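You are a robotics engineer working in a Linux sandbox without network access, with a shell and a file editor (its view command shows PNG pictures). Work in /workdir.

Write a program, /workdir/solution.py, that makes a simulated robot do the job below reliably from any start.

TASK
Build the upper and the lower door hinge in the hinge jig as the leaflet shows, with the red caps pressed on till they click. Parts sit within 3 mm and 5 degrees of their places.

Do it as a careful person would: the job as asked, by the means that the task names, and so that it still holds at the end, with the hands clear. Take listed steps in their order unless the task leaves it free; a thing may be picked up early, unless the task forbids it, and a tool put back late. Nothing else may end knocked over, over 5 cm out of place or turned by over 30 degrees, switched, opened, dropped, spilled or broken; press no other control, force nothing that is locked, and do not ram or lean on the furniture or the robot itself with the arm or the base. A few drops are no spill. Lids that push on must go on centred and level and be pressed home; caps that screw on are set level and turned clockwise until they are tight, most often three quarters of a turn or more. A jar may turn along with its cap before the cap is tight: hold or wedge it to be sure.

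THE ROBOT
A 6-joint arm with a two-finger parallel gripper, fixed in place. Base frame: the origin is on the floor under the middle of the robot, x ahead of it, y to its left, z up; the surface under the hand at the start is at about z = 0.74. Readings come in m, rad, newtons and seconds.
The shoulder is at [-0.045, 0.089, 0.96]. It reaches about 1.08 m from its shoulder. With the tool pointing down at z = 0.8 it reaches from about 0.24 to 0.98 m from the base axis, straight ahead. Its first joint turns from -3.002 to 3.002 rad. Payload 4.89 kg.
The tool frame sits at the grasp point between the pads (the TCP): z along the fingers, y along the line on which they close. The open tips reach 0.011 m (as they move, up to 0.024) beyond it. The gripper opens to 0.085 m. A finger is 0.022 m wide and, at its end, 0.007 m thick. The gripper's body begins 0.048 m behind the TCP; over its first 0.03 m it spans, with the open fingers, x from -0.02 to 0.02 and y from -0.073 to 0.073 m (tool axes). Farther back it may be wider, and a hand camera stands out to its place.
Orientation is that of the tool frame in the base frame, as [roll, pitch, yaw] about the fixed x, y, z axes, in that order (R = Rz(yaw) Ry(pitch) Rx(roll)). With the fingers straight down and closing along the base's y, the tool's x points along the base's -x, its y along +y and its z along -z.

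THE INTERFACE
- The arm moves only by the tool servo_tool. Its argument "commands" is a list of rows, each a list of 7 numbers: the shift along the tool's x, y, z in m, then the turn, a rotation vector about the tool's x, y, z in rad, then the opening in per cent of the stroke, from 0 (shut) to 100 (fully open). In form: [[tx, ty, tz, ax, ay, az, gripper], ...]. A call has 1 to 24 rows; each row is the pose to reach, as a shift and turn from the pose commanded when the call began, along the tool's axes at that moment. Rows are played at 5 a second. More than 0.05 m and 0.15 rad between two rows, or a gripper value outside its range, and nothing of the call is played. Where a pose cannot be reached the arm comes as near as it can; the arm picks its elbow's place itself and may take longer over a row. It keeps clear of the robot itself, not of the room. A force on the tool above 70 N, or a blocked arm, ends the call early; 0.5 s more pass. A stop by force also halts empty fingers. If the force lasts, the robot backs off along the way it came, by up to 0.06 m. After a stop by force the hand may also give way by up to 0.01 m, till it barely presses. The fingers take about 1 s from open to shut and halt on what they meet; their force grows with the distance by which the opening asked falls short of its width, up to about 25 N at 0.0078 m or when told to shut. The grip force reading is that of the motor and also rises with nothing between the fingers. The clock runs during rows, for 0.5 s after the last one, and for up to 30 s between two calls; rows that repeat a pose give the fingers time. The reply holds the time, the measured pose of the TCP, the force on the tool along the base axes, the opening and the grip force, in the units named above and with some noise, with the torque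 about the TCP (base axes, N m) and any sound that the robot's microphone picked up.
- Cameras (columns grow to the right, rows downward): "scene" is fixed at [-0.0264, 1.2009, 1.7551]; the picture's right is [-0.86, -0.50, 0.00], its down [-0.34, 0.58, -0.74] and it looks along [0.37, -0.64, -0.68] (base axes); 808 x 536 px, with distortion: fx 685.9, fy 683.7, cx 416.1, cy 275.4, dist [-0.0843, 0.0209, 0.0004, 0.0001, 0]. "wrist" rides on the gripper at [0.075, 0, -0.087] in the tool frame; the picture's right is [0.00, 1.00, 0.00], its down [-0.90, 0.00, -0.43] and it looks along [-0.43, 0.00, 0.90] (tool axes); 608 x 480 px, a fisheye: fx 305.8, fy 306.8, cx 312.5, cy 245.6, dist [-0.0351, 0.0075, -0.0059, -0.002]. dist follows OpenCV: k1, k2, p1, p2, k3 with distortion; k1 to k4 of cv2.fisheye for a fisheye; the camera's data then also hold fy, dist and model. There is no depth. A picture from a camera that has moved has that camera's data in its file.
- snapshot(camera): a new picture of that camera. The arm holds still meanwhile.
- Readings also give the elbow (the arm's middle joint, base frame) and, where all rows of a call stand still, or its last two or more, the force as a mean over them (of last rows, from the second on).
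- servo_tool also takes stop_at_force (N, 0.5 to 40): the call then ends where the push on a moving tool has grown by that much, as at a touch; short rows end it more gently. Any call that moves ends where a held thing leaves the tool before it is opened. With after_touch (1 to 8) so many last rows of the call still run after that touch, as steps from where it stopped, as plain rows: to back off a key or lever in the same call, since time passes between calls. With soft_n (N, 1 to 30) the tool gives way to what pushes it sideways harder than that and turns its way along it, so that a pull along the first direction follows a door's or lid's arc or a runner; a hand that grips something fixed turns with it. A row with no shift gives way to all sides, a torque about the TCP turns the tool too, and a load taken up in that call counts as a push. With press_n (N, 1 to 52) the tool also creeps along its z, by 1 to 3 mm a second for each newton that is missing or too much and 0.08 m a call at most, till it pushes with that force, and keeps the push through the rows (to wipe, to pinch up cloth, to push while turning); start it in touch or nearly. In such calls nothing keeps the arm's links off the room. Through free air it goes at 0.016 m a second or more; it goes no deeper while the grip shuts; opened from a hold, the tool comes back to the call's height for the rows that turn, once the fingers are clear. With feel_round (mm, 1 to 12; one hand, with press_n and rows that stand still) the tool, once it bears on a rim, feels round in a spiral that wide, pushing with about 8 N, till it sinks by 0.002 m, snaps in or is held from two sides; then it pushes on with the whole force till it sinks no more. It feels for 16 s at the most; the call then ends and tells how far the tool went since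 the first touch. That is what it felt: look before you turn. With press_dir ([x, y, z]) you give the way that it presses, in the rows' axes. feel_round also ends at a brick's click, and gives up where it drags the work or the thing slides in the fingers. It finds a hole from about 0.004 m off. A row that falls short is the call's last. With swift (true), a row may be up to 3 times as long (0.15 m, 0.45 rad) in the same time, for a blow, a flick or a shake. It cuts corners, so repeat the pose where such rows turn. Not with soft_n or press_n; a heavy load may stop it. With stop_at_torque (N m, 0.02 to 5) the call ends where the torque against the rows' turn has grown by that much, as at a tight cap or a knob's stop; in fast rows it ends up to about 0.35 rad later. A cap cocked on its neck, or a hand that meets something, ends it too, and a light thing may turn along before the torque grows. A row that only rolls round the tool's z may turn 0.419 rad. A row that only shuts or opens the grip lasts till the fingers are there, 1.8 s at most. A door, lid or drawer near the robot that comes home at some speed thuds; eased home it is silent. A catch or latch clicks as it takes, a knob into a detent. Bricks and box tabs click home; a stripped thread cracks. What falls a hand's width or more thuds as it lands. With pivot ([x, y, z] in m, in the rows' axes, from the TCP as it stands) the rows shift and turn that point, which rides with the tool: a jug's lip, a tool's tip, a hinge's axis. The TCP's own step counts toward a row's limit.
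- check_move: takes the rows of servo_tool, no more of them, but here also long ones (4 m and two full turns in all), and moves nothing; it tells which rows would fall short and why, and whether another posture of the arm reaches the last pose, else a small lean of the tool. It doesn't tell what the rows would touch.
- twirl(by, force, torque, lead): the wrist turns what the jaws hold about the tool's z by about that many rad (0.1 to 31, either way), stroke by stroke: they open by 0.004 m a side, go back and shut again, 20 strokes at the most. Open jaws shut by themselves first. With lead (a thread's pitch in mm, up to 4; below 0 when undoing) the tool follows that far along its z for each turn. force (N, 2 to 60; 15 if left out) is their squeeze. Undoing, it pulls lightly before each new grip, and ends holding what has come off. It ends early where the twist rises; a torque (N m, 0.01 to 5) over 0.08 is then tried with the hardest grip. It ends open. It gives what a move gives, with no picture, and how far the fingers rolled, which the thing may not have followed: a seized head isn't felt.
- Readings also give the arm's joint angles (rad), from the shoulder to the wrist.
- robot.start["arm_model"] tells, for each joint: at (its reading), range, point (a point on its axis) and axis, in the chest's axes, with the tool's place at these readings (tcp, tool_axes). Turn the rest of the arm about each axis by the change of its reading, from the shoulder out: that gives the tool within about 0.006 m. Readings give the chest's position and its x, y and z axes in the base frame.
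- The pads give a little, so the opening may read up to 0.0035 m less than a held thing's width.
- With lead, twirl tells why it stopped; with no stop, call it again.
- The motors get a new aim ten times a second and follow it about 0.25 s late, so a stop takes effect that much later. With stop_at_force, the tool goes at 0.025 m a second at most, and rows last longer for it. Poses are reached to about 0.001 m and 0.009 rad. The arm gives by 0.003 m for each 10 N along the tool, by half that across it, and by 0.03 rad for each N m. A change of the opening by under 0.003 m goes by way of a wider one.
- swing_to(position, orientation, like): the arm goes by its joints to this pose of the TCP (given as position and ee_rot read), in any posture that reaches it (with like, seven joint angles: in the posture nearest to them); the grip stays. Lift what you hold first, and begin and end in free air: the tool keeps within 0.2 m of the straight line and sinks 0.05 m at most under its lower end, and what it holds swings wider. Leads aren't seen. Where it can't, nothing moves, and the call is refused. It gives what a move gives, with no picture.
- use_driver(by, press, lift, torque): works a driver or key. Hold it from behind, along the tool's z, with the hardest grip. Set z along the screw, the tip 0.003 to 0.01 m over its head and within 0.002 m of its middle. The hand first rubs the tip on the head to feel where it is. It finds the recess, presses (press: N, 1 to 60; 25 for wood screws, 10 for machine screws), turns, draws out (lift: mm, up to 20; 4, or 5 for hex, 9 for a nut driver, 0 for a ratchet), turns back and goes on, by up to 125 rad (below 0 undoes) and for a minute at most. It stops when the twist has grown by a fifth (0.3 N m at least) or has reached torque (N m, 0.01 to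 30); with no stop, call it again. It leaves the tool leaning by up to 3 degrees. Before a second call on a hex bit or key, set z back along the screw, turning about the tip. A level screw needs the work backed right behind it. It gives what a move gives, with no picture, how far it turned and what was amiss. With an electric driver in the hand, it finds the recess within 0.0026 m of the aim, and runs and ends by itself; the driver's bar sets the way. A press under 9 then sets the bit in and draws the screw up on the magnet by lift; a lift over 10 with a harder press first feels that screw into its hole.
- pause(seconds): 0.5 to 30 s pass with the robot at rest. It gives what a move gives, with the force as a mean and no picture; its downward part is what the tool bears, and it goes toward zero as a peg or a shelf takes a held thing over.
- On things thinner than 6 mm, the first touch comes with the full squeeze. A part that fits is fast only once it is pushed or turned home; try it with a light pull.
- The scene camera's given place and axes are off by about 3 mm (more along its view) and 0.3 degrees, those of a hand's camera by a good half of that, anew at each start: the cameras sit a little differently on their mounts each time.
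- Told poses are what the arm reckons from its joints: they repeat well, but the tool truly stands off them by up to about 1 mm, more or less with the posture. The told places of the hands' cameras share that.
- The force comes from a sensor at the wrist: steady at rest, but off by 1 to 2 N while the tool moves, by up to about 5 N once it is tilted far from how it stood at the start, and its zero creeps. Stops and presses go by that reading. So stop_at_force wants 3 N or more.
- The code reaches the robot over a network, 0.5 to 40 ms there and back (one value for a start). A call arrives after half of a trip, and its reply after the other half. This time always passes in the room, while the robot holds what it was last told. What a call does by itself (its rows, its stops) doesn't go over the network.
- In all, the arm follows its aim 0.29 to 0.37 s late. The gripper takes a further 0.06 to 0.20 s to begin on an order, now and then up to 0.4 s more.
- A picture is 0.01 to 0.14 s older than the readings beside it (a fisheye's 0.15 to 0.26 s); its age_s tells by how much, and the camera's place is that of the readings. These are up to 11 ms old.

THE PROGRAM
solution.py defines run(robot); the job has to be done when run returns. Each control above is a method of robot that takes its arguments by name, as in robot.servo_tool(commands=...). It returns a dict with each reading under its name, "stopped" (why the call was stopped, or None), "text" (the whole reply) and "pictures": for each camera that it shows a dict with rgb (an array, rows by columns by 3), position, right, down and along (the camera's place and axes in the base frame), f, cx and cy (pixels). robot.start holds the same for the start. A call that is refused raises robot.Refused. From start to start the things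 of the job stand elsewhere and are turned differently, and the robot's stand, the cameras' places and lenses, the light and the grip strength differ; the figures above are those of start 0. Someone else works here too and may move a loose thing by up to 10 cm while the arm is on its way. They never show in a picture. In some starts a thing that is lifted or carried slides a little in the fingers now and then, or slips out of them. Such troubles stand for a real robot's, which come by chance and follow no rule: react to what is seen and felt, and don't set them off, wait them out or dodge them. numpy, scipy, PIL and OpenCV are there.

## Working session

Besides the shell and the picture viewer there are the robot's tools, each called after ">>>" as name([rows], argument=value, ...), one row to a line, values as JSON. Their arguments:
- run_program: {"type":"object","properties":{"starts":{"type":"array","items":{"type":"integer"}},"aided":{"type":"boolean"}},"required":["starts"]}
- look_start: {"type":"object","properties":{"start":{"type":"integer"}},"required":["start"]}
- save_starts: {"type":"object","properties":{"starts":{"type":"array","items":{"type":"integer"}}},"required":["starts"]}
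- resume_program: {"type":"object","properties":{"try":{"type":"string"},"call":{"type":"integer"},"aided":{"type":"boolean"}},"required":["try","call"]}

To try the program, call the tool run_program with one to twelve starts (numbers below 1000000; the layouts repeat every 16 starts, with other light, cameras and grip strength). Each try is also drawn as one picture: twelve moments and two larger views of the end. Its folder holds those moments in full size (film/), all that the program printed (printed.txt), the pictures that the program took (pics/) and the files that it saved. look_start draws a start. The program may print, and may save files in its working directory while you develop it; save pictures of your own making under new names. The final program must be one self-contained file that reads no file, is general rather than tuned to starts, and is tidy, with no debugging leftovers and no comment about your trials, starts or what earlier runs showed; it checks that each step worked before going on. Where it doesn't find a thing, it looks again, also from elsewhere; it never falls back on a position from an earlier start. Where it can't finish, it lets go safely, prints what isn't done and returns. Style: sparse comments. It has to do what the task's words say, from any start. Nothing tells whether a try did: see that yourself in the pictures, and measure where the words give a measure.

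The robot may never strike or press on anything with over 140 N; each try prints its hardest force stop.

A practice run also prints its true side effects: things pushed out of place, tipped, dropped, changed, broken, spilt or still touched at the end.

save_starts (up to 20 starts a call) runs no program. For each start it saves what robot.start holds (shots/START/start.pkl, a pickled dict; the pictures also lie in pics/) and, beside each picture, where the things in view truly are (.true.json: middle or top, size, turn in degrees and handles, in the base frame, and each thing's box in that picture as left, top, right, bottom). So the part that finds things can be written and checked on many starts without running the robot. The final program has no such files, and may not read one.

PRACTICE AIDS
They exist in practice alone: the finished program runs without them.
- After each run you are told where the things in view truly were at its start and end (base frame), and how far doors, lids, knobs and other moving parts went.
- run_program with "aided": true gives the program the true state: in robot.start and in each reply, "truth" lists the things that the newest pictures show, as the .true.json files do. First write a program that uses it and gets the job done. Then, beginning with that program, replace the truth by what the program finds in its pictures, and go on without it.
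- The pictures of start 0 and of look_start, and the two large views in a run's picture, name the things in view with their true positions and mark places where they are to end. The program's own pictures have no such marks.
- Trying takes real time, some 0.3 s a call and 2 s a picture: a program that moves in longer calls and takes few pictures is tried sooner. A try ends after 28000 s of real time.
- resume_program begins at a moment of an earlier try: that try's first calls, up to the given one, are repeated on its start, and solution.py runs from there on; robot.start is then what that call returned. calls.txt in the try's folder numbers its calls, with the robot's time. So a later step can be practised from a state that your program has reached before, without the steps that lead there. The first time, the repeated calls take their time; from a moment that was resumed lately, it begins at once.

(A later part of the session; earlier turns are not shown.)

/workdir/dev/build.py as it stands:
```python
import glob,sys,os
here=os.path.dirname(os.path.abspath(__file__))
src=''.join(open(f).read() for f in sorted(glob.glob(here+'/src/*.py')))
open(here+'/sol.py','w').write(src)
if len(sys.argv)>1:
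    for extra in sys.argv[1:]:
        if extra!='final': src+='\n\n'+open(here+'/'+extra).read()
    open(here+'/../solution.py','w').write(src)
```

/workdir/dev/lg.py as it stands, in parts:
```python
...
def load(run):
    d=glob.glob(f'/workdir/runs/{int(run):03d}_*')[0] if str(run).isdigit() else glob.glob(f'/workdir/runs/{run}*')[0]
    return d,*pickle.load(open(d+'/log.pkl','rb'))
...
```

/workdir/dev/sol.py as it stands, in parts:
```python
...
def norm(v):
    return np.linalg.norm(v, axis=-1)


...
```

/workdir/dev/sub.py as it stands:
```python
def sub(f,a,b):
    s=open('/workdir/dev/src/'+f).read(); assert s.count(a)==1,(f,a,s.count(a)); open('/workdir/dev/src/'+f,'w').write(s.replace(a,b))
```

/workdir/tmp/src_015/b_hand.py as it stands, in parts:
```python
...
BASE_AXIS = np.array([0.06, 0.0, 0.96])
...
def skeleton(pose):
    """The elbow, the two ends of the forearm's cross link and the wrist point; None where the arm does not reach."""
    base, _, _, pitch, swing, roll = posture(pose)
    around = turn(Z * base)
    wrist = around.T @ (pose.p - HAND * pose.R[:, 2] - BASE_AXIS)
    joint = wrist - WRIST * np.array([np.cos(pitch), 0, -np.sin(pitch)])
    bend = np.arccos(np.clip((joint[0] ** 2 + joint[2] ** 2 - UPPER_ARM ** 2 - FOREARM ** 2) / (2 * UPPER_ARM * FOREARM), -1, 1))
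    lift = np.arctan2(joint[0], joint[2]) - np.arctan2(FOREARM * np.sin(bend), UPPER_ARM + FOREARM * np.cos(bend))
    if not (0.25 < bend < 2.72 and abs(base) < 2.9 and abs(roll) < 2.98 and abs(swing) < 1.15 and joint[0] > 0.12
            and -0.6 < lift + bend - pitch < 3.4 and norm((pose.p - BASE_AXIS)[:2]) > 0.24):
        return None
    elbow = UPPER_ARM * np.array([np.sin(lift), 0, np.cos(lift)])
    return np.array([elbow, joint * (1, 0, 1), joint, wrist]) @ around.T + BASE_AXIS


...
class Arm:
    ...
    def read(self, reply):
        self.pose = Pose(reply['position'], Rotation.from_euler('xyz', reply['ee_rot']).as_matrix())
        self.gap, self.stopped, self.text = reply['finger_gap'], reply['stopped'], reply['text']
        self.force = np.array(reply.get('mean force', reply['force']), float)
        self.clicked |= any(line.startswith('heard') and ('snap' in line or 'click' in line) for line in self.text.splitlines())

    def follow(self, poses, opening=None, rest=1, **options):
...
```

```bash
cd /workdir/dev; cat t44.py t45.py t10.py | head -150; cat spy.py; cat chaos.py; cat chaos2.py
```

```text
from t1 import *
import re,collections
D=sum((pickle.load(open(f'../runs/018_start{s}/probe.pkl','rb')) for s in (112,113)),[])
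print(collections.Counter(re.sub(r'[\d.]+','#',t.split('(')[-1].split(';')[0])[:70] for q,t in D))
Q=np.array([q for q,t in D]); first=np.array([int(m[1]) if (m:=re.match(r'would fall short: row (\d+)',t)) else 0 for q,t in D])
print(collections.Counter(first.tolist()))
B=[];J=[]
for q in Q:
    T=pose_at(q); S=skeleton(T); e,j=S[0]-BASE_AXIS,S[1]-BASE_AXIS; bend=np.arccos(np.clip(e@(j-e)/.425/.392,-1,1)); lift=np.arctan2((turn(-Z*q[0])@e)[0],e[2]); B.append((bend,lift,lift+bend-q[3])); J.append(S)
B=np.array(B); J=np.array(J)
def plot(x,y,m,t):
    im=np.full((420,520,3),255,np.uint8); f=lambda v,n:(20+(v-v.min())/np.ptp(v)*(n-40)).astype(int)
    for u,v,k in zip(f(x,520)[m],420-f(y,420)[m],first[m]): cv2.circle(im,(int(u),int(v)),2+(k>0),(0,160,0) if k==0 else (255,0,0) if k<=9 else (0,0,0),-1)
    cv2.putText(im,f'{t} x {x.min():.2f}..{x.max():.2f} y {y.min():.2f}..{y.max():.2f}',(5,14),0,.5,(0,0,255)); return im
al=np.ones(len(Q),bool); m=Q[:,0]>-1.6
P=[plot(Q[:,0],B[:,1],al,'base,lift'),plot(J[:,1,0],J[:,1,1],al,'j0 xy'),plot(B[:,0],B[:,2],m,'bend,w1'),plot(B[:,2],Q[:,4],m,'w1,swing'),plot(Q[:,5],Q[:,4],m,'roll,swing'),plot(B[:,0],Q[:,4],m,'bend,swing')]
save('a.png',np.vstack([np.hstack(P[:3]),np.hstack(P[3:])]))
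body=np.array(["body" in t for q,t in D]); ok=first==0
print([t[:260] for q,t in D if 'at the shoulder' in t][:2])
print('near wall: base,lift,bend,swing,j0 xyz,result')
for i in np.argsort(Q[:,0]):
    if -1.99<Q[i,0]<-1.84 and (ok[i] or body[i]): print(f'{Q[i,0]:.3f} {B[i,1]:.2f} {B[i,0]:.2f} {Q[i,4]:.2f}',first[i],end=' | ')
print('\nothers: base lift bend w1 swing roll first j0')
for i in np.argsort(Q[:,0]):
    if Q[i,0]>=-1.84 and body[i]: print(f'{Q[i,0]:.2f} {B[i,1]:.2f} {B[i,0]:.2f} {B[i,2]:.2f} {Q[i,4]:.2f} {Q[i,5]:.2f}',first[i],J[i,0].round(2),J[i,1].round(2),J[i,3].round(2),pose_at(Q[i]).p.round(2))
from t1 import *
import re,collections
D=pickle.load(open('../runs/019_start113/probe.pkl','rb'))
print(collections.Counter(re.sub(r'[\d.]+','#',t.split('(')[-1].split(';')[0])[:70] for q,t in D))
R=[]
for q,t in D:
    m=re.match(r'would fall short: row (\d+)',t); k=int(m[1]) if m else 25
    if k<5 or (m and 'body' not in t): continue
    q=q.copy(); S=skeleton(pose_at(q))-BASE_AXIS; b=-1.76-.025*(k-5.5); S=S@turn(Z*(b-q[0])).T; q[0]=b
    R.append((b,norm(S[1,:2]),*(S[1]+BASE_AXIS),q[3],q[4],np.arctan2(norm(S[0,:2]),S[0,2])))
R=np.array(R); 
def plot(x,y,c,t):
    im=np.full((450,520,3),255,np.uint8); f=lambda v,n:(20+(v-v.min())/np.ptp(v)*(n-40)).astype(int)
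    for u,v,k in zip(f(x,520),450-f(y,450),f(c,275)-20): cv2.circle(im,(int(u),int(v)),3,(int(k),0,255-int(k)),-1)
    cv2.putText(im,f'{t} x {x.min():.2f}..{x.max():.2f} y {y.min():.2f}..{y.max():.2f}',(5,14),0,.5,(0,0,255)); return im
save('a.png',np.hstack([plot(R[:,1],R[:,0],R[:,4],'r(j0),limit; z'),plot(R[:,2],R[:,3],R[:,4],'j0 xy; z'),plot(R[:,7],R[:,0],R[:,6],'lift,limit; swing')]))
from t1 import *
from t8 import truth_pose
import json,time,sys,glob
def world_of(s):
    d=pickle.load(open(f'../shots/{s}/start.pkl','rb')); sv=View(d['pictures']['scene'])
    J,q=find_jig([sv])
    if s==8: J=J@flat(0.065,0.035,0,np.pi)
    W=World(J); W.board,_=find_board([sv],J); W.leaflet,_=find_leaflet([sv],J)
    T=[]
    for c in ('scene','wrist'):
        for x in json.load(open(f'../shots/{s}/pics/000_{c}.true.json'))['things']:
            if not any(x['centre']==y['centre'] for y in T): T.append(x)
    for x in T:
        k,P=truth_pose(x)
        if x['name']=='peg board': W.board=flat(*x['centre'][:2],.74,np.radians(x['yaw']))
        if k is None: continue
        rest=RESTS[k][{0:0,180:1}.get(x['tilt'],1)]
        P=flat(*x['centre'][:2],max(.74,x['foot_top_z'][0]),np.radians(x['yaw']-90*(x['tilt']==95)))@lie(k,rest)
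        W.loose.append(Part(k,rest,P))
    return W,tool_of(d)
def lean(t): return round(np.degrees(np.arccos(np.clip(-t.R[2,2],-1,1))))
if __name__=='__main__':
  for s in map(int,sys.argv[1:] or range(16)):
    W,tool=world_of(s); out=[]; t0=time.time()
    for name,goal,ledge in goals(W.jig):
        c=sorted([p for p in W.loose if p.kind==goal.kind],key=lambda p:p.rest!=goal.rest)
        if not c: out.append(name[:6]+':none'); W.built.append(goal); continue
        p=c[0]
        for k in range(3):
            pl=plan_transfer(W,p,goal,ledge)
            if pl is None: out.append(f'{name}:NOPLAN'); break
            W.loose.remove(p)
            load=Part(p.kind,p.rest,pl.grasp.tool.inv())
            r=route(W,pl.pick.tool.raised(.03),pl.place.tool.raised(.085),pl.grasp.width,load)
            if pl.cost>1 or not pl.into_jig or r is None or s==0: out.append(f"{p.kind}{'' if pl.into_jig else '>spot'} c{pl.cost:.1f} w{pl.grasp.width*1e3:.0f} l{lean(pl.pick.tool)}/{lean(pl.place.tool)} o{(pl.pick.opening-pl.grasp.width)*1e3:.0f} {'NOROUTE' if r is None else len(r)}")
            if pl.into_jig: break
            p=pl.place.part; W.loose.append(p)
        W.built.append(goal)
    print(s,round(time.time()-t0,1),' | '.join(out))
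import pickle as _pk, time as _tm, traceback as _tb
_LOG=[]; _T=[0.0]; _N=[0]; _VIEWS=[]
def _ps(P): return f'({P.p[0]*1e3:.1f},{P.p[1]*1e3:.1f},{P.p[2]*1e3:.1f}) y{np.degrees(P.yaw):.1f} t{np.degrees(np.arccos(np.clip(P.R[2,2],-1,1))):.1f}'
def _rn(p): return 'L' if p.leans else RESTS[p.kind].index(p.rest)
def _f(a):
    if isinstance(a,Part): return f'{a.kind}/{_rn(a)} {_ps(Pose(a.middle,a.pose.R))} q{a.quality:.2f}'
    if isinstance(a,Pose): return _ps(a)
    if isinstance(a,Plan): return f"plan c{a.cost:.2f} w{a.grasp.width*1e3:.0f} pick {_ps(a.pick.tool)} o{a.pick.opening*1e3:.0f} {'jig' if a.into_jig else 'SPOT'} {_ps(a.place.tool)}"
    if isinstance(a,(list,tuple)): return '['+', '.join(_f(x) for x in a if not isinstance(x,View))+']'
    if isinstance(a,(float,np.floating)): return f'{a:.4f}'
    return str(a)
def _say(*a): print(f'[{_N[0]:3d} {_T[0]:5.0f}s]',*a)
class _Spy:
    def __init__(s,r): s._r=r; s.start=r.start; s.Refused=r.Refused
    def __getattr__(s,n):
        def call(**k):
            if _tm.process_time()>1300: raise SystemError('CPU LIMIT')
            try: r=getattr(s._r,n)(**k)
            except s.Refused as e: _say('REFUSED',n,e); raise
            _N[0]+=1; _T[0]=r.get('t',_T[0])
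            _LOG.append((n,k,{**r,'pictures':{c:{a:b for a,b in p.items() if a!='rgb'} for c,p in r.get('pictures',{}).items()}}))
            if r.get('stopped') and 'as much as was asked' not in r['stopped']: _say('   STOP',r['stopped'][:110],r['position'],r['force'])
            for l in r['text'].splitlines():
                if l.startswith('heard'): _say('   HEARD',l)
            return r
        return call
def _wrap(cls,name,show):
    fn=getattr(cls,name) if cls else globals()[name]
    def w(*a,**k):
        t=_tm.process_time()
        try: r=fn(*a,**k)
        except Trouble as e:
            if not getattr(e,'said',0): _say('TROUBLE in',name,e); e.said=1
            raise
        m=show(a,r)
        if m is not None: _say(name,m,f'<{_tm.process_time()-t:.1f}s>' if _tm.process_time()-t>2 else '')
        return r
    setattr(cls,name,w) if cls else globals().__setitem__(name,w)
def _keep(a,r):
    b=a[0]; w=b.world
    _VIEWS.append(dict(call=_N[0],cam='wrist' if r.fisheye else 'scene',tool=(b.arm.pose.p,b.arm.pose.R),gap=b.arm.gap,mount=(b.mount.p,b.mount.R),tint=b.tint,by=_tb.extract_stack()[-3].name,
        load=b.load and (b.load.kind,b.load.pose.p,b.load.pose.R,b.grasp.point),
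        world=w and dict(astray=set(w.astray),**{k:getattr(w,k) and (getattr(w,k).p,getattr(w,k).R) for k in('jig','board','leaflet')},**{k:[(p.kind,p.rest,p.pose.p,p.pose.R,p.quality,p.doubt) for p in getattr(w,k)] for k in('loose','built')})))
_wrap(Builder,'picture',_keep)
for _n in ('find_jig','find_board','find_leaflet'): _wrap(None,_n,lambda a,r:_f(r))
_wrap(None,'calibrate',lambda a,r:f'{_ps(r[0])} {((MOUNT.inv()@r[1]).p*1e3).round(1)} {(rotvec((MOUNT.inv()@r[1]).R)*1e3).round(1)} q{r[2]:.2f}')
def _truth(): return [t for n,k,r in _LOG[::-1] if n=='snapshot' for t in [r.get('truth',[])]][0]
_KIND={'hinge pin':'pin','flanged bush':'bush','nylon washer':'washer','red locking cap':'cap'}
def _err(kind,pose):
    """true minus believed middle (base, mm), true tilt minus believed, yaw"""
    m=pose(SHAPES[kind].middle); T=[t for t in _truth() if _KIND.get(t['name'],t['name'].replace('hinge ',''))==kind]
    if not T: return ''
    t=min(T,key=lambda t:norm(t['centre']-m))
    return f" ERR {((t['centre']-m)*1e3).round(1)} tilt {t['tilt']-np.degrees(np.arccos(np.clip(pose.R[2,2],-1,1))):.0f}"+('' if kind in ROUND else f" yaw {np.degrees(wrap(np.radians(t['yaw'])-pose.yaw)):.0f}")
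_wrap(Builder,'survey',lambda a,r:' '.join(f"{p.kind.replace(' ','')[:7]}/{_rn(p)}" for p in sorted(a[0].world.loose,key=lambda p:p.kind)))
_wrap(Builder,'seek',lambda a,r:_f(r[0])+_err(r[0].kind,r[0].pose))
_wrap(Builder,'take',lambda a,r:f'{_f(a[2])} gap {a[0].arm.gap*1e3:.1f}')
_ml=Builder.measure_load
def _ml2(b,m):
    p=b.as_gripped.pose; r=_ml(b,m); pt=b.grasp.point
    _say('in hand',((b.load.pose(pt)-p(pt))*1e3).round(1),f'{np.degrees(rotvec(b.load.pose.R@p.R.T)[1]):.1f}deg q{b.load.quality:.2f}'+_err(b.load.kind,b.arm.pose@b.load.pose)); return r
Builder.measure_load=_ml2
_wrap(Builder,'lower',lambda a,r:f'short {r*1e3:.1f} off {((a[0].arm.pose.p-a[1].p)*1e3).round(1)[:2]} f{a[0].arm.force}')
_wrap(None,'find_in_jig',lambda a,r:f'{a[2].name.replace(" of the "," ")[:-6]}: '+('None' if r is None else f'{((r.pose.p-a[2].goal.pose.p)*1e3).round(1)} {"seated" if is_seated(r,a[2].goal) else "OFF"}')+_err(a[2].goal.kind,a[2].goal.pose))
for _n in ('travel','insert','confirm_load','aim_load','get_bearings'): _wrap(Builder,_n,lambda a,r:None)
_wrap(Builder,'press_cap',lambda a,r:r)
_wrap(Builder,'work_on',lambda a,r:f'=== DONE {a[1].name}' if a[1].goal in a[0].world.built else 'NOT YET')
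_wrap(Builder,'recover',lambda a,r:f'=== DONE {a[1].name}' if a[1].goal in a[0].world.built else 'RECOVERED')
_wrap(Builder,'inspect',lambda a,r:f'perched {bool(a[1].perched)}')
_wrap(Builder,'make_room',lambda a,r:r)
_wrap(None,'plan_push',lambda a,r:_f(r))
_wrap(Builder,'look_round',lambda a,r:' '.join(_f(p) for p in a[0].world.loose if norm((p.middle-a[1])[:2])<.2 and (p.fallen or p.kind in a[0].world.astray)))
_wrap(None,'porch',lambda a,r:None if r else 'NO PORCH')
_wrap(None,'plan_transfer',lambda a,r:None if r else 'NO PLAN')
_run=run
def run(robot):
    try: _run(_Spy(robot))
    except Exception: print(_tb.format_exc())
    finally:
        _say('cpu',round(_tm.process_time()),'rss',__import__('resource').getrusage(0).ru_maxrss//1024)
        _pk.dump((_LOG,_VIEWS,{**robot.start,'pictures':{c:{a:b for a,b in p.items() if a!='rgb'} for c,p in robot.start['pictures'].items()}}),open('log.pkl','wb'))
        print('\n'*3+' '*3000)
_CH={'rng':None,'seen':set()}
_P_DROP=0.3; _BIAS=1.5
_travel0=Builder.travel
def _travel1(b,target,opening=None):
    if _CH['rng'] is None: _CH['rng']=np.random.default_rng(int(np.asarray(b.robot.start['pictures']['scene']['rgb'],np.int64).sum()))
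    rng=_CH['rng']; step=b.left_to_do()[0] if b.steps and b.left_to_do() else None
    if b.load is None or step in _CH['seen'] or b.world.off_jig(target.p)>0.02: return _travel0(b,target,opening)
    _CH['seen'].add(step)
    if rng.random()>_P_DROP: return _travel0(b,target,opening)
    follow=b.arm.follow
    def bad(path,opening=None,**k):
        del b.arm.follow
        n=max(1,len(path)-1-int(rng.random()**_BIAS*min(len(path),12))); arm=b.arm; gap=arm.gap
        head=list(path[:n+3]); tail=head[-8:]; head=head[:-8]
        if head: follow(head)
        rows=[[*map(float,s.p),*map(float,rotvec(s.R)),100*(0 if i<len(tail)-4 else gap+.02)/STROKE] for i,s in enumerate(arm.aim.inv()@p for p in tail+tail[-1:]*2)]
        arm.read(b.robot.servo_tool(commands=rows)); arm.aim=arm.pose
        _say('CHAOS drop',b.load.kind,'near jig xy',(b.world.jig.inv()(path[n].p)*1e3).round())
        arm.shift(Z*.03,gap+.02); arm.grip(0)
        if arm.gap>gap-.003: _say('CHAOS still held')
    b.arm.follow=bad
    return _travel0(b,target,opening)
Builder.travel=_travel1
_P_DROP=0.75; _BIAS=2.5
_todo0=Builder.left_to_do
def _todo1(b):
    if len(b.world.built)>=4: raise SystemError('BRACKETS DONE')
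    return _todo0(b)
Builder.left_to_do=_todo1
```

```bash
cd /workdir/dev; cat t41.py t21.py; ls ../runs | tail -30; grep -n "robot's body\|out of reach" -r ../runs/017_start113/printed.txt | head
```

```text
"""t41.py RUN x y calls..: what find_parts gives near a place, from scratch"""
from lg import *
import time
d,log,views,start=load(sys.argv[1]); near=np.array([float(sys.argv[2]),float(sys.argv[3]),.75])
for c in map(int,sys.argv[4:]):
    st=[v for v in views if v['call']==c][0]; v,w=restore(d,st,log); w.loose=[p for p in w.loose if not p.leans]
    w.views=[restore(d,s,log)[0] for s in [s for s in views if s['call']<c and s['by']=='look_at'][-4:]]
    t=time.time(); F=find_parts(v,w,near,.04); print(c,f'{time.time()-t:.0f}s d{norm(v.pose.p-near):.2f}',' | '.join(f'{nm(p)} {ps(Pose(p.middle,p.pose.R))} q{p.quality:.2f}' for p in F),flush=True)
"""t21.py RUN call [near_x near_y]: trace options of find_parts"""
from lg import *
import sol
d,log,views,start=load(sys.argv[1]); c=int(sys.argv[2])
st=[v for v in views if v['call']==c][0]; v,w=restore(d,st,log)
w.views=[restore(d,s,log)[0] for s in [s for s in views if s['call']<c and s['by']=='look_at'][-8:]]
og=sol.guesses
def g(view,world,patch,pixels,ways):
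    r=list(og(view,world,patch,pixels,ways)); print('blob',np.mean(pixels[::-1],1).round(),len(pixels[0]),[(nm(p),round(p.quality,2),round(np.degrees(p.pose.yaw))) for p in sorted(r,key=lambda p:-p.quality)[:4]],
       np.r_[np.percentile(view.red[pixels], 70), np.percentile(view.blue[pixels], 30), np.percentile(view.light[pixels], (15, 85))].round(2)); return r
sol.guesses=g
os_=sol.settle_on_edges
def s(views,world,part,freedom=1):
    r=os_(views,world,part,freedom)
    if views[0] is v and len(views)==1: print('    fit',nm(r),ps(Pose(r.middle,r.pose.R)),f'q{r.quality:.2f} out{r.outline:.2f} col{colour_support(v,r):.2f} reg{region_support(v,world,r):.2f}')
    return r
sol.settle_on_edges=s
near=np.array([float(sys.argv[3]),float(sys.argv[4]),.75]) if len(sys.argv)>3 else None
F=sol.find_parts(v,w,near,float(sys.argv[5]) if len(sys.argv)>5 else .05 if near is not None else np.inf)
for p in F: print('=>',nm(p),ps(Pose(p.middle,p.pose.R)),f'q{p.quality:.2f} d{p.doubt:.2f}')
fig=np.dstack([np.uint8(w.figure(v)*255*(0.4+0.6*w.free_area(v)))]*3)[::-1,::-1]
save('a.png',sheet([overlay(v,[(p.shape,p.pose,(255,0,255)) for p in F]+([(BOARD,w.board,(0,255,255))] if w.board else []),None,1.3),cv2.resize(fig,None,fx=1.3,fy=1.3)],2))
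012_start68
013_start76
014_start76
015_start81
015_start83
015_start84
015_start85
015_start86
015_start92
015_start93
015_start95
016_start103
016_start104
016_start105
016_start106
016_start107
016_start110
016_start97
016_start98
017_start112
017_start113
017_start114
017_start115
017_start116
017_start119
017_start121
017_start125
018_start112
018_start113
019_start113
```

```bash
cd /workdir/dev; python build.py; python - <<'E'
from lg import *
d,log,views,start=load('017_start113')
for i,(n,k,r) in enumerate(log):
    if 'body' in r['text'] or 'out of reach' in r['text']:
        print(i+1,n,r['stopped'],r['text'][:500].replace('\n',' // '))
E
python lg.py 017_start116 160 260 | cut -c1-220 | head -70
```

```text
73 servo_tool None t: 173.0 // position: [0.1928, -0.4295, 0.8117] // ee_rot: [-3.096, 0.635, 3.1] // force: [0.4, -1.0, -0.6] // torque: [0.04, -0.01, 0.12] // finger_gap: 0.0235 // grip_force: 0.2 // joint angles: [-1.927, 0.262, 0.0, 2.398, 2.487, 0.955, -1.923] // elbow: [0.0278, -0.1051, 1.3711] // out of reach, approached as far as the arm can: row 8 (row 8: the arm would meet the robot's body; short by 0.011 m and 0.105 rad) // joints allow a turn about the tool's z of: [4.887, -1.047] // chest position: [0.0, -0.0001, 0.96] // chest axes: [[
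74 servo_tool None t: 173.9 // position: [0.193, -0.4294, 0.8116] // ee_rot: [-3.096, 0.635, 3.1] // force: [0.1, -1.5, -0.1] // torque: [0.1, -0.01, 0.15] // finger_gap: 0.0235 // grip_force: 0.0 // joint angles: [-1.927, 0.262, 0.0, 2.398, 2.487, 0.955, -1.923] // elbow: [0.0278, -0.1051, 1.3711] // out of reach, approached as far as the arm can: row 1 (row 1: the arm would meet the robot's body; short by 0.012 m and 0.0 rad) // joints allow a turn about the tool's z of: [4.887, -1.047] // chest position: [0.0, -0.0001, 0.96] // chest axes: [[1.0,
82 servo_tool None t: 202.0 // position: [0.1877, -0.4317, 0.8139] // ee_rot: [2.686, 0.414, 2.105] // force: [0.3, -0.1, -0.2] // torque: [-0.05, 0.03, 0.03] // finger_gap: 0.0235 // grip_force: 0.1 // joint angles: [-1.923, 0.248, 0.0, 2.402, 2.513, 0.979, -1.025] // elbow: [0.031, -0.1, 1.372] // out of reach, approached as far as the arm can: row 19 (row 19: the arm would meet the robot's body; short by 0.003 m and 0.087 rad) // joints allow a turn about the tool's z of: [4.014, -1.92] // chest position: [0.0, -0.0001, 0.96] // chest axes: [[1.0
83 servo_tool None t: 202.9 // position: [0.1877, -0.4318, 0.814] // ee_rot: [2.686, 0.414, 2.103] // force: [0.1, -0.1, -0.5] // torque: [-0.04, -0.02, 0.03] // finger_gap: 0.0235 // grip_force: 0.0 // joint angles: [-1.923, 0.246, 0.0, 2.402, 2.513, 0.979, -1.025] // elbow: [0.031, -0.1, 1.372] // out of reach, approached as far as the arm can: row 1 (row 1: the arm would meet the robot's body; short by 0.012 m and 0.0 rad) // joints allow a turn about the tool's z of: [4.014, -1.92] // chest position: [0.0, -0.0001, 0.96] // chest axes: [[1.0, 0.
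84 servo_tool None t: 204.6 // position: [0.1877, -0.4318, 0.814] // ee_rot: [2.686, 0.414, 2.103] // force: [0.2, 0.0, -0.7] // torque: [-0.06, -0.02, 0.03] // finger_gap: 0.0852 // grip_force: 0.0 // joint angles: [-1.923, 0.246, 0.0, 2.402, 2.513, 0.979, -1.025] // elbow: [0.031, -0.1, 1.372] // out of reach, approached as far as the arm can: row 1 (row 1: the arm would meet the robot's body; short by 0.032 m and 0.0 rad) // joints allow a turn about the tool's z of: [4.014, -1.92] // chest position: [0.0, -0.0001, 0.96] // chest axes: [[1.0, 0.0
85 servo_tool None t: 205.5 // position: [0.1877, -0.4318, 0.814] // ee_rot: [2.686, 0.414, 2.103] // force: [-0.1, 0.0, -0.5] // torque: [-0.07, -0.04, 0.03] // finger_gap: 0.0852 // grip_force: 0.0 // joint angles: [-1.923, 0.246, 0.0, 2.402, 2.513, 0.979, -1.025] // elbow: [0.031, -0.1, 1.372] // out of reach, approached as far as the arm can: row 1 (row 1: the arm would meet the robot's body; short by 0.032 m and 0.0 rad) // joints allow a turn about the tool's z of: [4.014, -1.92] // chest position: [0.0, -0.0001, 0.96] // chest axes: [[1.0, 0.
94 servo_tool None t: 244.1 // position: [0.1955, -0.4534, 0.8067] // ee_rot: [2.853, 0.667, 2.48] // force: [0.5, -0.6, -0.5] // torque: [-0.02, 0.02, 0.09] // finger_gap: 0.024 // grip_force: 0.0 // joint angles: [-1.943, 0.337, 0.0, 2.389, 2.59, 0.864, -1.431] // elbow: [0.0149, -0.133, 1.361] // out of reach, approached as far as the arm can: row 7 (row 7: the arm would meet the robot's body; short by 0.002 m and 0.087 rad) // joints allow a turn about the tool's z of: [4.363, -1.571] // chest position: [0.0, -0.0001, 0.96] // chest axes: [[1.0,
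96 servo_tool None t: 245.2 // position: [0.1956, -0.4537, 0.807] // ee_rot: [2.854, 0.667, 2.479] // force: [-0.1, -0.6, -0.4] // torque: [-0.02, -0.03, 0.1] // finger_gap: 0.024 // grip_force: 0.1 // joint angles: [-1.943, 0.337, 0.0, 2.389, 2.59, 0.864, -1.429] // elbow: [0.016, -0.133, 1.3611] // out of reach, approached as far as the arm can: row 1 (row 1: the arm would meet the robot's body; short by 0.004 m and 0.105 rad) // joints allow a turn about the tool's z of: [4.363, -1.571] // chest position: [0.0, -0.0001, 0.96] // chest axes: [[1.0
97 servo_tool None t: 246.1 // position: [0.1956, -0.4536, 0.807] // ee_rot: [2.854, 0.667, 2.479] // force: [0.0, -0.9, -0.4] // torque: [0.01, -0.02, 0.13] // finger_gap: 0.024 // grip_force: 0.0 // joint angles: [-1.943, 0.337, 0.0, 2.389, 2.59, 0.864, -1.429] // elbow: [0.016, -0.133, 1.3611] // out of reach, approached as far as the arm can: row 1 (row 1: the arm would meet the robot's body; short by 0.014 m and 0.105 rad) // joints allow a turn about the tool's z of: [4.363, -1.571] // chest position: [0.0, -0.0001, 0.96] // chest axes: [[1.0,
98 servo_tool None t: 247.2 // position: [0.1956, -0.4535, 0.8395] // ee_rot: [2.854, 0.667, 2.479] // force: [0.2, -1.2, -1.3] // torque: [0.03, -0.07, 0.13] // finger_gap: 0.024 // grip_force: 0.1 // joint angles: [-1.943, 0.237, 0.0, 2.374, 2.477, 0.864, -1.429] // elbow: [0.0298, -0.095, 1.373] // out of reach, approached as far as the arm can: row 2 (row 2: the arm would meet the robot's body; short by 0.007 m and 0.0 rad) // joints allow a turn about the tool's z of: [4.363, -1.571] // chest position: [0.0, -0.0001, 0.96] // chest axes: [[1.0,
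99 servo_tool None t: 248.8 // position: [0.1956, -0.4536, 0.8396] // ee_rot: [2.854, 0.667, 2.479] // force: [0.3, -1.2, -1.3] // torque: [0.03, -0.06, 0.14] // finger_gap: 0.0852 // grip_force: 0.0 // joint angles: [-1.943, 0.237, 0.0, 2.372, 2.475, 0.864, -1.429] // elbow: [0.0298, -0.095, 1.373] // out of reach, approached as far as the arm can: row 1 (row 1: the arm would meet the robot's body; short by 0.031 m and 0.0 rad) // joints allow a turn about the tool's z of: [4.363, -1.571] // chest position: [0.0, -0.0001, 0.96] // chest axes: [[1.0
100 servo_tool None t: 249.7 // position: [0.1956, -0.4536, 0.8396] // ee_rot: [2.854, 0.667, 2.479] // force: [0.3, -1.3, -1.4] // torque: [0.05, -0.08, 0.15] // finger_gap: 0.0852 // grip_force: 0.0 // joint angles: [-1.943, 0.237, 0.0, 2.372, 2.475, 0.864, -1.429] // elbow: [0.0298, -0.095, 1.373] // out of reach, approached as far as the arm can: row 1 (row 1: the arm would meet the robot's body; short by 0.031 m and 0.0 rad) // joints allow a turn about the tool's z of: [4.363, -1.571] // chest position: [0.0, -0.0001, 0.96] // chest axes: [[1.0
252 servo_tool None t: 676.8 // position: [0.1723, -0.5647, 0.8797] // ee_rot: [3.061, 0.792, 2.281] // force: [0.6, -0.2, -1.1] // torque: [-0.11, 0.09, 0.01] // finger_gap: 0.0101 // grip_force: 26.6 // joint angles: [-1.908, 0.361, 0.0, 2.292, 3.04, 0.857, -0.934] // elbow: [0.0169, -0.1439, 1.3571] // out of reach, approached as far as the arm can: row 14 (row 14: the arm would meet the robot's body; short by 0.011 m and 0.105 rad) // joints allow a turn about the tool's z of: [3.84, -2.094] // chest position: [0.0, -0.0001, 0.96] // chest axes: 
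254 servo_tool None t: 679.4 // position: [0.1742, -0.5262, 0.8833] // ee_rot: [3.079, 0.803, 2.394] // force: [0.5, -1.0, -1.4] // torque: [-0.05, 0.01, 0.09] // finger_gap: 0.0101 // grip_force: 27.3 // joint angles: [-1.951, 0.276, 0.0, 2.37, 2.925, 0.806, -1.119] // elbow: [0.0229, -0.11, 1.3689] // out of reach, approached as far as the arm can: row 2 (row 2: the arm would meet the robot's body; short by 0.041 m and 0.105 rad) // joints allow a turn about the tool's z of: [4.189, -1.92] // chest position: [0.0, -0.0001, 0.96] // chest axes: [[1.
255 servo_tool None t: 680.3 // position: [0.1743, -0.5263, 0.8833] // ee_rot: [3.079, 0.803, 2.394] // force: [0.3, -0.7, -1.4] // torque: [-0.08, -0.01, 0.08] // finger_gap: 0.0101 // grip_force: 27.0 // joint angles: [-1.951, 0.278, 0.0, 2.372, 2.927, 0.806, -1.119] // elbow: [0.0229, -0.11, 1.3689] // out of reach, approached as far as the arm can: row 1 (row 1: the arm would meet the robot's body; short by 0.04 m and 0.105 rad) // joints allow a turn about the tool's z of: [4.189, -1.92] // chest position: [0.0, -0.0001, 0.96] // chest axes: [[1
256 servo_tool None t: 681.2 // position: [0.1743, -0.5263, 0.8833] // ee_rot: [3.079, 0.803, 2.394] // force: [0.4, -0.5, -1.4] // torque: [-0.1, 0.01, 0.06] // finger_gap: 0.0101 // grip_force: 26.9 // joint angles: [-1.951, 0.278, 0.0, 2.372, 2.927, 0.806, -1.119] // elbow: [0.0229, -0.11, 1.3689] // out of reach, approached as far as the arm can: row 1 (row 1: the arm would meet the robot's body; short by 0.04 m and 0.105 rad) // joints allow a turn about the tool's z of: [4.189, -1.92] // chest position: [0.0, -0.0001, 0.96] // chest axes: [[1.0
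257 servo_tool None t: 682.5 // position: [0.1742, -0.5255, 0.8681] // ee_rot: [3.079, 0.803, 2.394] // force: [0.2, -0.1, -1.1] // torque: [-0.11, 0.01, 0.04] // finger_gap: 0.0101 // grip_force: 27.2 // joint angles: [-1.953, 0.321, 0.0, 2.381, 2.981, 0.806, -1.119] // elbow: [0.016, -0.1271, 1.3629] // out of reach, approached as far as the arm can: row 2 (row 2: the arm would meet the robot's body; short by 0.004 m and 0.0 rad) // joints allow a turn about the tool's z of: [4.014, -1.92] // chest position: [0.0, -0.0001, 0.96] // chest axes: [[1.
260 servo_tool None t: 686.6 // position: [0.1741, -0.5255, 0.8883] // ee_rot: [3.081, 0.803, 2.394] // force: [0.6, 0.0, -1.1] // torque: [-0.16, 0.0, -0.01] // finger_gap: 0.0235 // grip_force: 0.1 // joint angles: [-1.953, 0.26, 0.0, 2.37, 2.909, 0.806, -1.119] // elbow: [0.0261, -0.1041, 1.3709] // out of reach, approached as far as the arm can: row 1 (row 1: the arm would meet the robot's body; short by 0.012 m and 0.0 rad) // joints allow a turn about the tool's z of: [4.014, -1.92] // chest position: [0.0, -0.0001, 0.96] // chest axes: [[1.0, 
160 t418 rows3 {'stop_at_force': 6} [ 541.8 -117.7  766.9] [-1.8e+02  1.0e-01  5.3e+00] f [-0.1, 0.1, -0.4] gap 28.3  
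161 t420 rows3  [ 541.8 -117.7  767. ] [-1.8e+02  1.0e-01  5.3e+00] f [0.2, 0.4, -0.2] gap 15.2  
162 t421 rows6  [ 541.5 -117.5  852.7] [-1.8e+02  1.0e-01  5.3e+00] f [0.4, -0.6, -3.9] gap 15.2  
163 t426 rows21  [526.9 223.9 853.1] [ 1.799e+02 -1.000e-01  1.648e+02] f [0.7, -0.6, -4.3] gap 15.2  
164 t428 rows3  [512.9 254.7 853.1] [179.8   0.2 179.9] f [0.6, -0.7, -3.9] gap 15.2  
165 t430 rows10  [662.6 254.8 871.8] [-1.800e+02 -1.000e-01  1.799e+02] f [0.7, -0.2, -0.2] gap 35.5  
166 t431 rows2  [662.7 254.6 902.2] [-1.800e+02 -1.000e-01  1.799e+02] f [0.1, -1.1, -1.7] gap 35.5  
167 t433 rows3  [662.7 254.6 902.3] [-1.800e+02 -1.000e-01  1.799e+02] f [0.2, -1.4, -1.6] gap 0.0  
168 t436 rows11  [660.7 267.1 903.6] [-180.     0.   111.3] f [-0.2, -1.2, -0.4] gap 85.1  
169 snap look_at | pin [595 260 761] y-105 t97
170 t441 rows20  [660.6 348.5 904.2] [-1.798e+02 -1.000e-01 -1.111e+02] f [0.7, -0.7, -0.7] gap 85.1  
171 snap look_at | pin [630 390 791] y-146 t0; short bracket [645 390 780] y-90 t0
172 t452 rows16  [612.7 259.2 901.9] [-1.798e+02  1.000e-01 -5.200e+00] f [0.8, -0.9, -0.4] gap 85.1  
173 snap look_at | pin [595 260 761] y-105 t97
174 t455 rows16  [680.4 301.  901. ] [-180.     0.  -111.3] f [0.8, -0.7, -0.9] gap 85.1  
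175 snap look_at | 
176 t482 rows20  [562.3 478.8 901.1] [ 1.800e+02 -1.000e-01  1.111e+02] f [0.1, -0.6, -0.5] gap 85.1  
177 snap look_at | flanged bush [611 513 758] y-89 t180
178 t484 rows6  [736.4 478.6 901.4] [-1.800e+02 -1.000e-01  1.112e+02] f [0.5, -1.4, -0.8] gap 85.1  
179 snap look_at | 
180 t486 rows7  [748.7 280.5 901.6] [-1.800e+02 -1.000e-01  1.112e+02] f [0.2, 0.2, -0.3] gap 85.1  
181 snap look_at | short leaf [772 302 758] y48 t0
182 t488 rows7  [736.5  82.5 901.2] [179.8   0.2 111.2] f [0.3, -0.8, -0.6] gap 85.1  
183 snap look_at | 
184 t490 rows6  [561.9  82.8 901.1] [179.8   0.2 111.2] f [0.3, -0.7, -0.7] gap 85.1  
185 snap look_at | 
186 t492 rows7  [543.9 280.5 901.2] [-1.800e+02 -1.000e-01  1.112e+02] f [0.6, -0.9, -0.8] gap 85.1  
187 snap look_at | pin [595 260 761] y-105 t97; long leaf [471 278 758] y-38 t0
188 t526 rows16  [477.9 791.1 900.3] [ 179.9   -0.2 -171.2] f [-0.2, -0.6, -0.8] gap 85.1  
189 snap look_at | 
190 t529 rows13  [770.8 740.8 886.2] [-159.7   38.7 -104.1] f [-0.5, -1.8, 0.2] gap 85.1  
191 snap look_at | 
192 t532 rows12  [853.2 365.4 901.7] [-179.9    0.   -71.1] f [1.2, -0.7, -1.2] gap 85.1  
193 snap look_at | 
194 t536 rows17  [855.5 -97.4 902.3] [-179.9   -0.4 -111.4] f [0.0, -0.3, -0.8] gap 85.1  
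195 snap look_at | 
196 t540 rows12  [450.5 -96.9 900.9] [-179.9    0.2 -111.4] f [0.6, -0.3, -0.9] gap 85.1  
197 snap look_at | 
198 t543 rows14  [407.  364.7 901.3] [-179.9    0.2 -111.4] f [1.0, -1.3, -0.7] gap 85.1  
199 snap look_at | 
200 t572 rows8  [644.  351.6 904.6] [179.9  -0.2 -88.1] f [-0.3, -0.5, -1.0] gap 85.1  
201 snap look_at | pin [630 390 791] y-146 t0; short bracket [645 390 780] y-90 t0
202 t577 rows20  [675.2 276.2 904.4] [179.8  -0.2 134.3] f [0.3, -0.5, -0.8] gap 85.1  
203 snap look_at | 
204 t586 rows8  [441.2 329.9 901. ] [ 1.800e+02 -1.000e-01  1.343e+02] f [0.0, -0.6, -0.7] gap 85.1  
205 snap look_at | long leaf [471 278 758] y-38 t0
206 t590 rows19  [416.2 414.1 901.7] [179.9   0.  -99.7] f [0.7, -0.5, -1.1] gap 85.1  
207 snap look_at | 
208 t623 rows10  [434.1 734.8 870.2] [179.9  -0.2 -42.6] f [0.9, -0.9, -0.2] gap 85.1  
209 snap look_at | 
210 t626 rows12  [731.5 682.  858.6] [-169.7  -10.    -3.7] f [0.3, -0.8, 0.1] gap 85.1  
211 snap look_at | nylon washer [675 669 761] y-89 t0; red locking cap [750 623 758] y109 t0
212 t629 rows12  [790.4 355.3 870.7] [179.8   0.  -42.6] f [0.4, -0.9, -0.7] gap 85.1  
213 snap look_at | short leaf [772 302 758] y48 t0
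214 t632 rows12  [766.8 -24.1 870.6] [179.9   0.  -42.5] f [1.0, 0.0, -0.6] gap 85.1  
215 snap look_at | 
216 t635 rows10  [432.8 -23.7 870.3] [179.9   0.  -42.5] f [0.2, -0.5, -0.6] gap 85.1  
217 snap look_at | 
218 t638 rows12  [398.1 355.4 872.1] [-179.9    0.   -42.6] f [0.9, -0.6, -0.5] gap 85.1  
219 snap look_at | 
220 t673 rows20  [529.3 652.3 941.9] [1.799e+02 1.000e-01 1.800e+02] f [1.0, -0.9, -1.2] gap 85.1  
221 snap look_at | red locking cap [515 582 748] y-49 t0
222 t675 rows8  [782.5 618.9 942.2] [170.3  10.4 179.3] f [0.3, -1.1, -0.2] gap 85.1  
223 snap look_at | red locking cap [750 623 758] y109 t0
224 t678 rows10  [839.7 322.4 941.1] [179.7   0.3 180. ] f [0.6, -0.9, -0.5] gap 85.1  
225 snap look_at | short leaf [772 302 758] y48 t0
226 t681 rows10  [819.4  -7.1 940.9] [-179.8    0.  -179.9] f [0.5, -0.5, -0.3] gap 85.1  
227 snap look_at | 
228 t683 rows9  [530.   -6.4 940.8] [-1.798e+02  1.000e-01 -1.799e+02] f [0.8, -0.9, -0.5] gap 85.1  
229 snap look_at | 
```

```bash
cd /workdir/dev; python - <<'E'
from sub import sub
sub('b_hand.py' if False else 'b_hand.py',"""    if not (0.25 < bend < 2.72 and abs(base) < 2.9 and abs(roll) < 2.98 and abs(swing) < 1.15 and joint[0] > 0.12
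            and -0.6 < lift + bend - pitch < 3.4 and norm((pose.p - BASE_AXIS)[:2]) > 0.24):
        return None
""","""    in_range = 0.25 < bend < 2.72 and abs(roll) < 2.98 and -0.97 < swing < 1.15 and -0.6 < lift + bend - pitch < 3.4
    off_body = (np.interp(lift, (0.25, 0.55, 0.95), (-1.84, -1.89, -2.23)) < base < 2.9 and lift > (-0.1 if base > 1.4 else -0.38)
                and joint[0] > 0.12 and norm((pose.p - BASE_AXIS)[:2]) > 0.24)
    if not (in_range and off_body):
        return None
""")
sub('b_hand.py',"""        self.gap, self.stopped, self.text = reply['finger_gap'], reply['stopped'], reply['text']
        self.force = np.array(reply.get('mean force', reply['force']), float)
        self.clicked |= any(line.startswith('heard') and ('snap' in line or 'click' in line) for line in self.text.splitlines())
""","""        self.gap, lines = reply['finger_gap'], reply['text'].splitlines()
        self.stopped = reply['stopped'] or next((line for line in lines if line.startswith('out of reach')), None)
        self.force = np.array(reply.get('mean force', reply['force']), float)
        self.clicked |= any(line.startswith('heard') and ('snap' in line or 'click' in line) for line in lines)
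""")
E
grep -n "\.text" src/*.py spy.py chaos*.py; cat sub.py; python build.py; python t21.py 017_start116 169 595 260 0.04 | cut -c1-250
```

```text
def sub(f,a,b):
    s=open('/workdir/dev/src/'+f).read(); assert s.count(a)==1,(f,a,s.count(a)); open('/workdir/dev/src/'+f,'w').write(s.replace(a,b))
```

View /workdir/tmp/a.png

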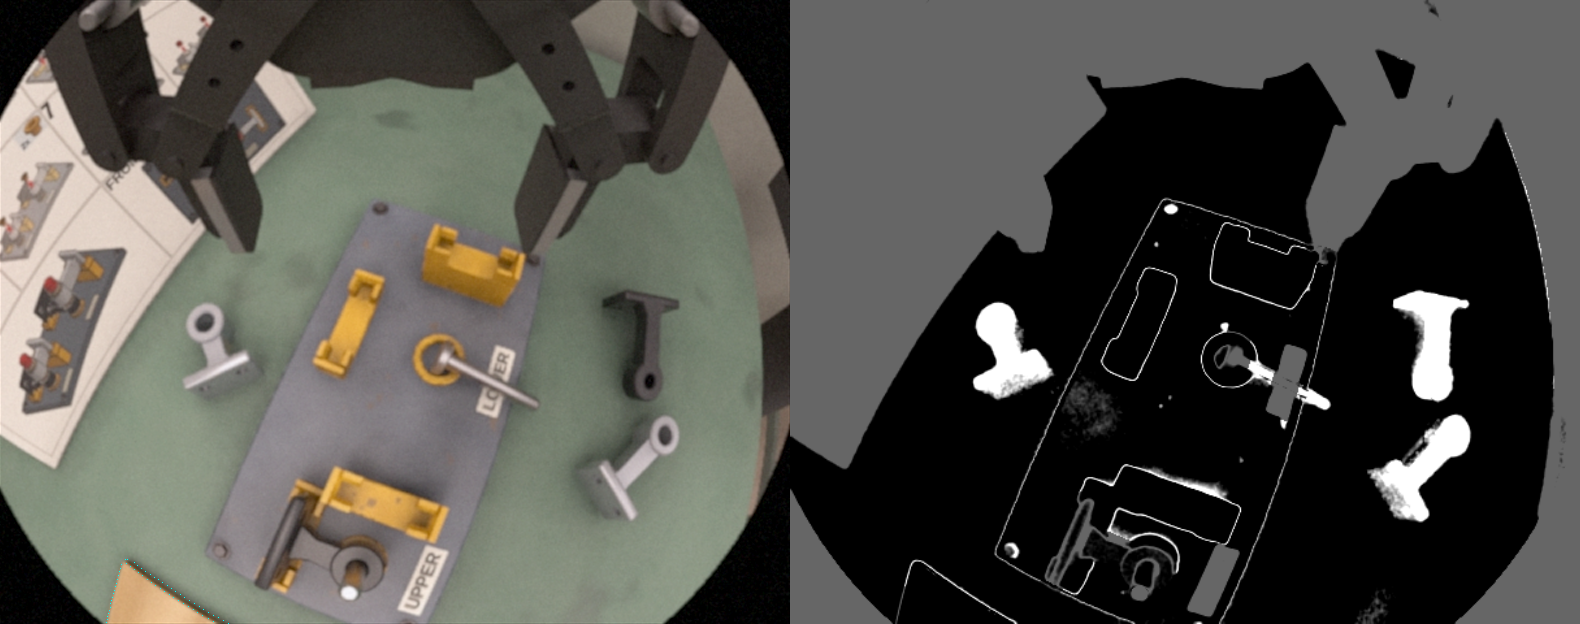

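```bash
cd /workdir/dev; python t21.py 017_start116 173 595 260 0.04 | cut -c1-250; cp ../tmp/a.png ../tmp/b.png; python t21.py 017_start116 187 595 260 0.04 | cut -c1-250; python - <<'E'
import cv2,numpy as np
a=cv2.imread('/workdir/tmp/a.png'); b=cv2.imread('/workdir/tmp/b.png'); cv2.imwrite('/workdir/tmp/a.png',np.vstack([b,a]))
E
```

```text
(no output)
```

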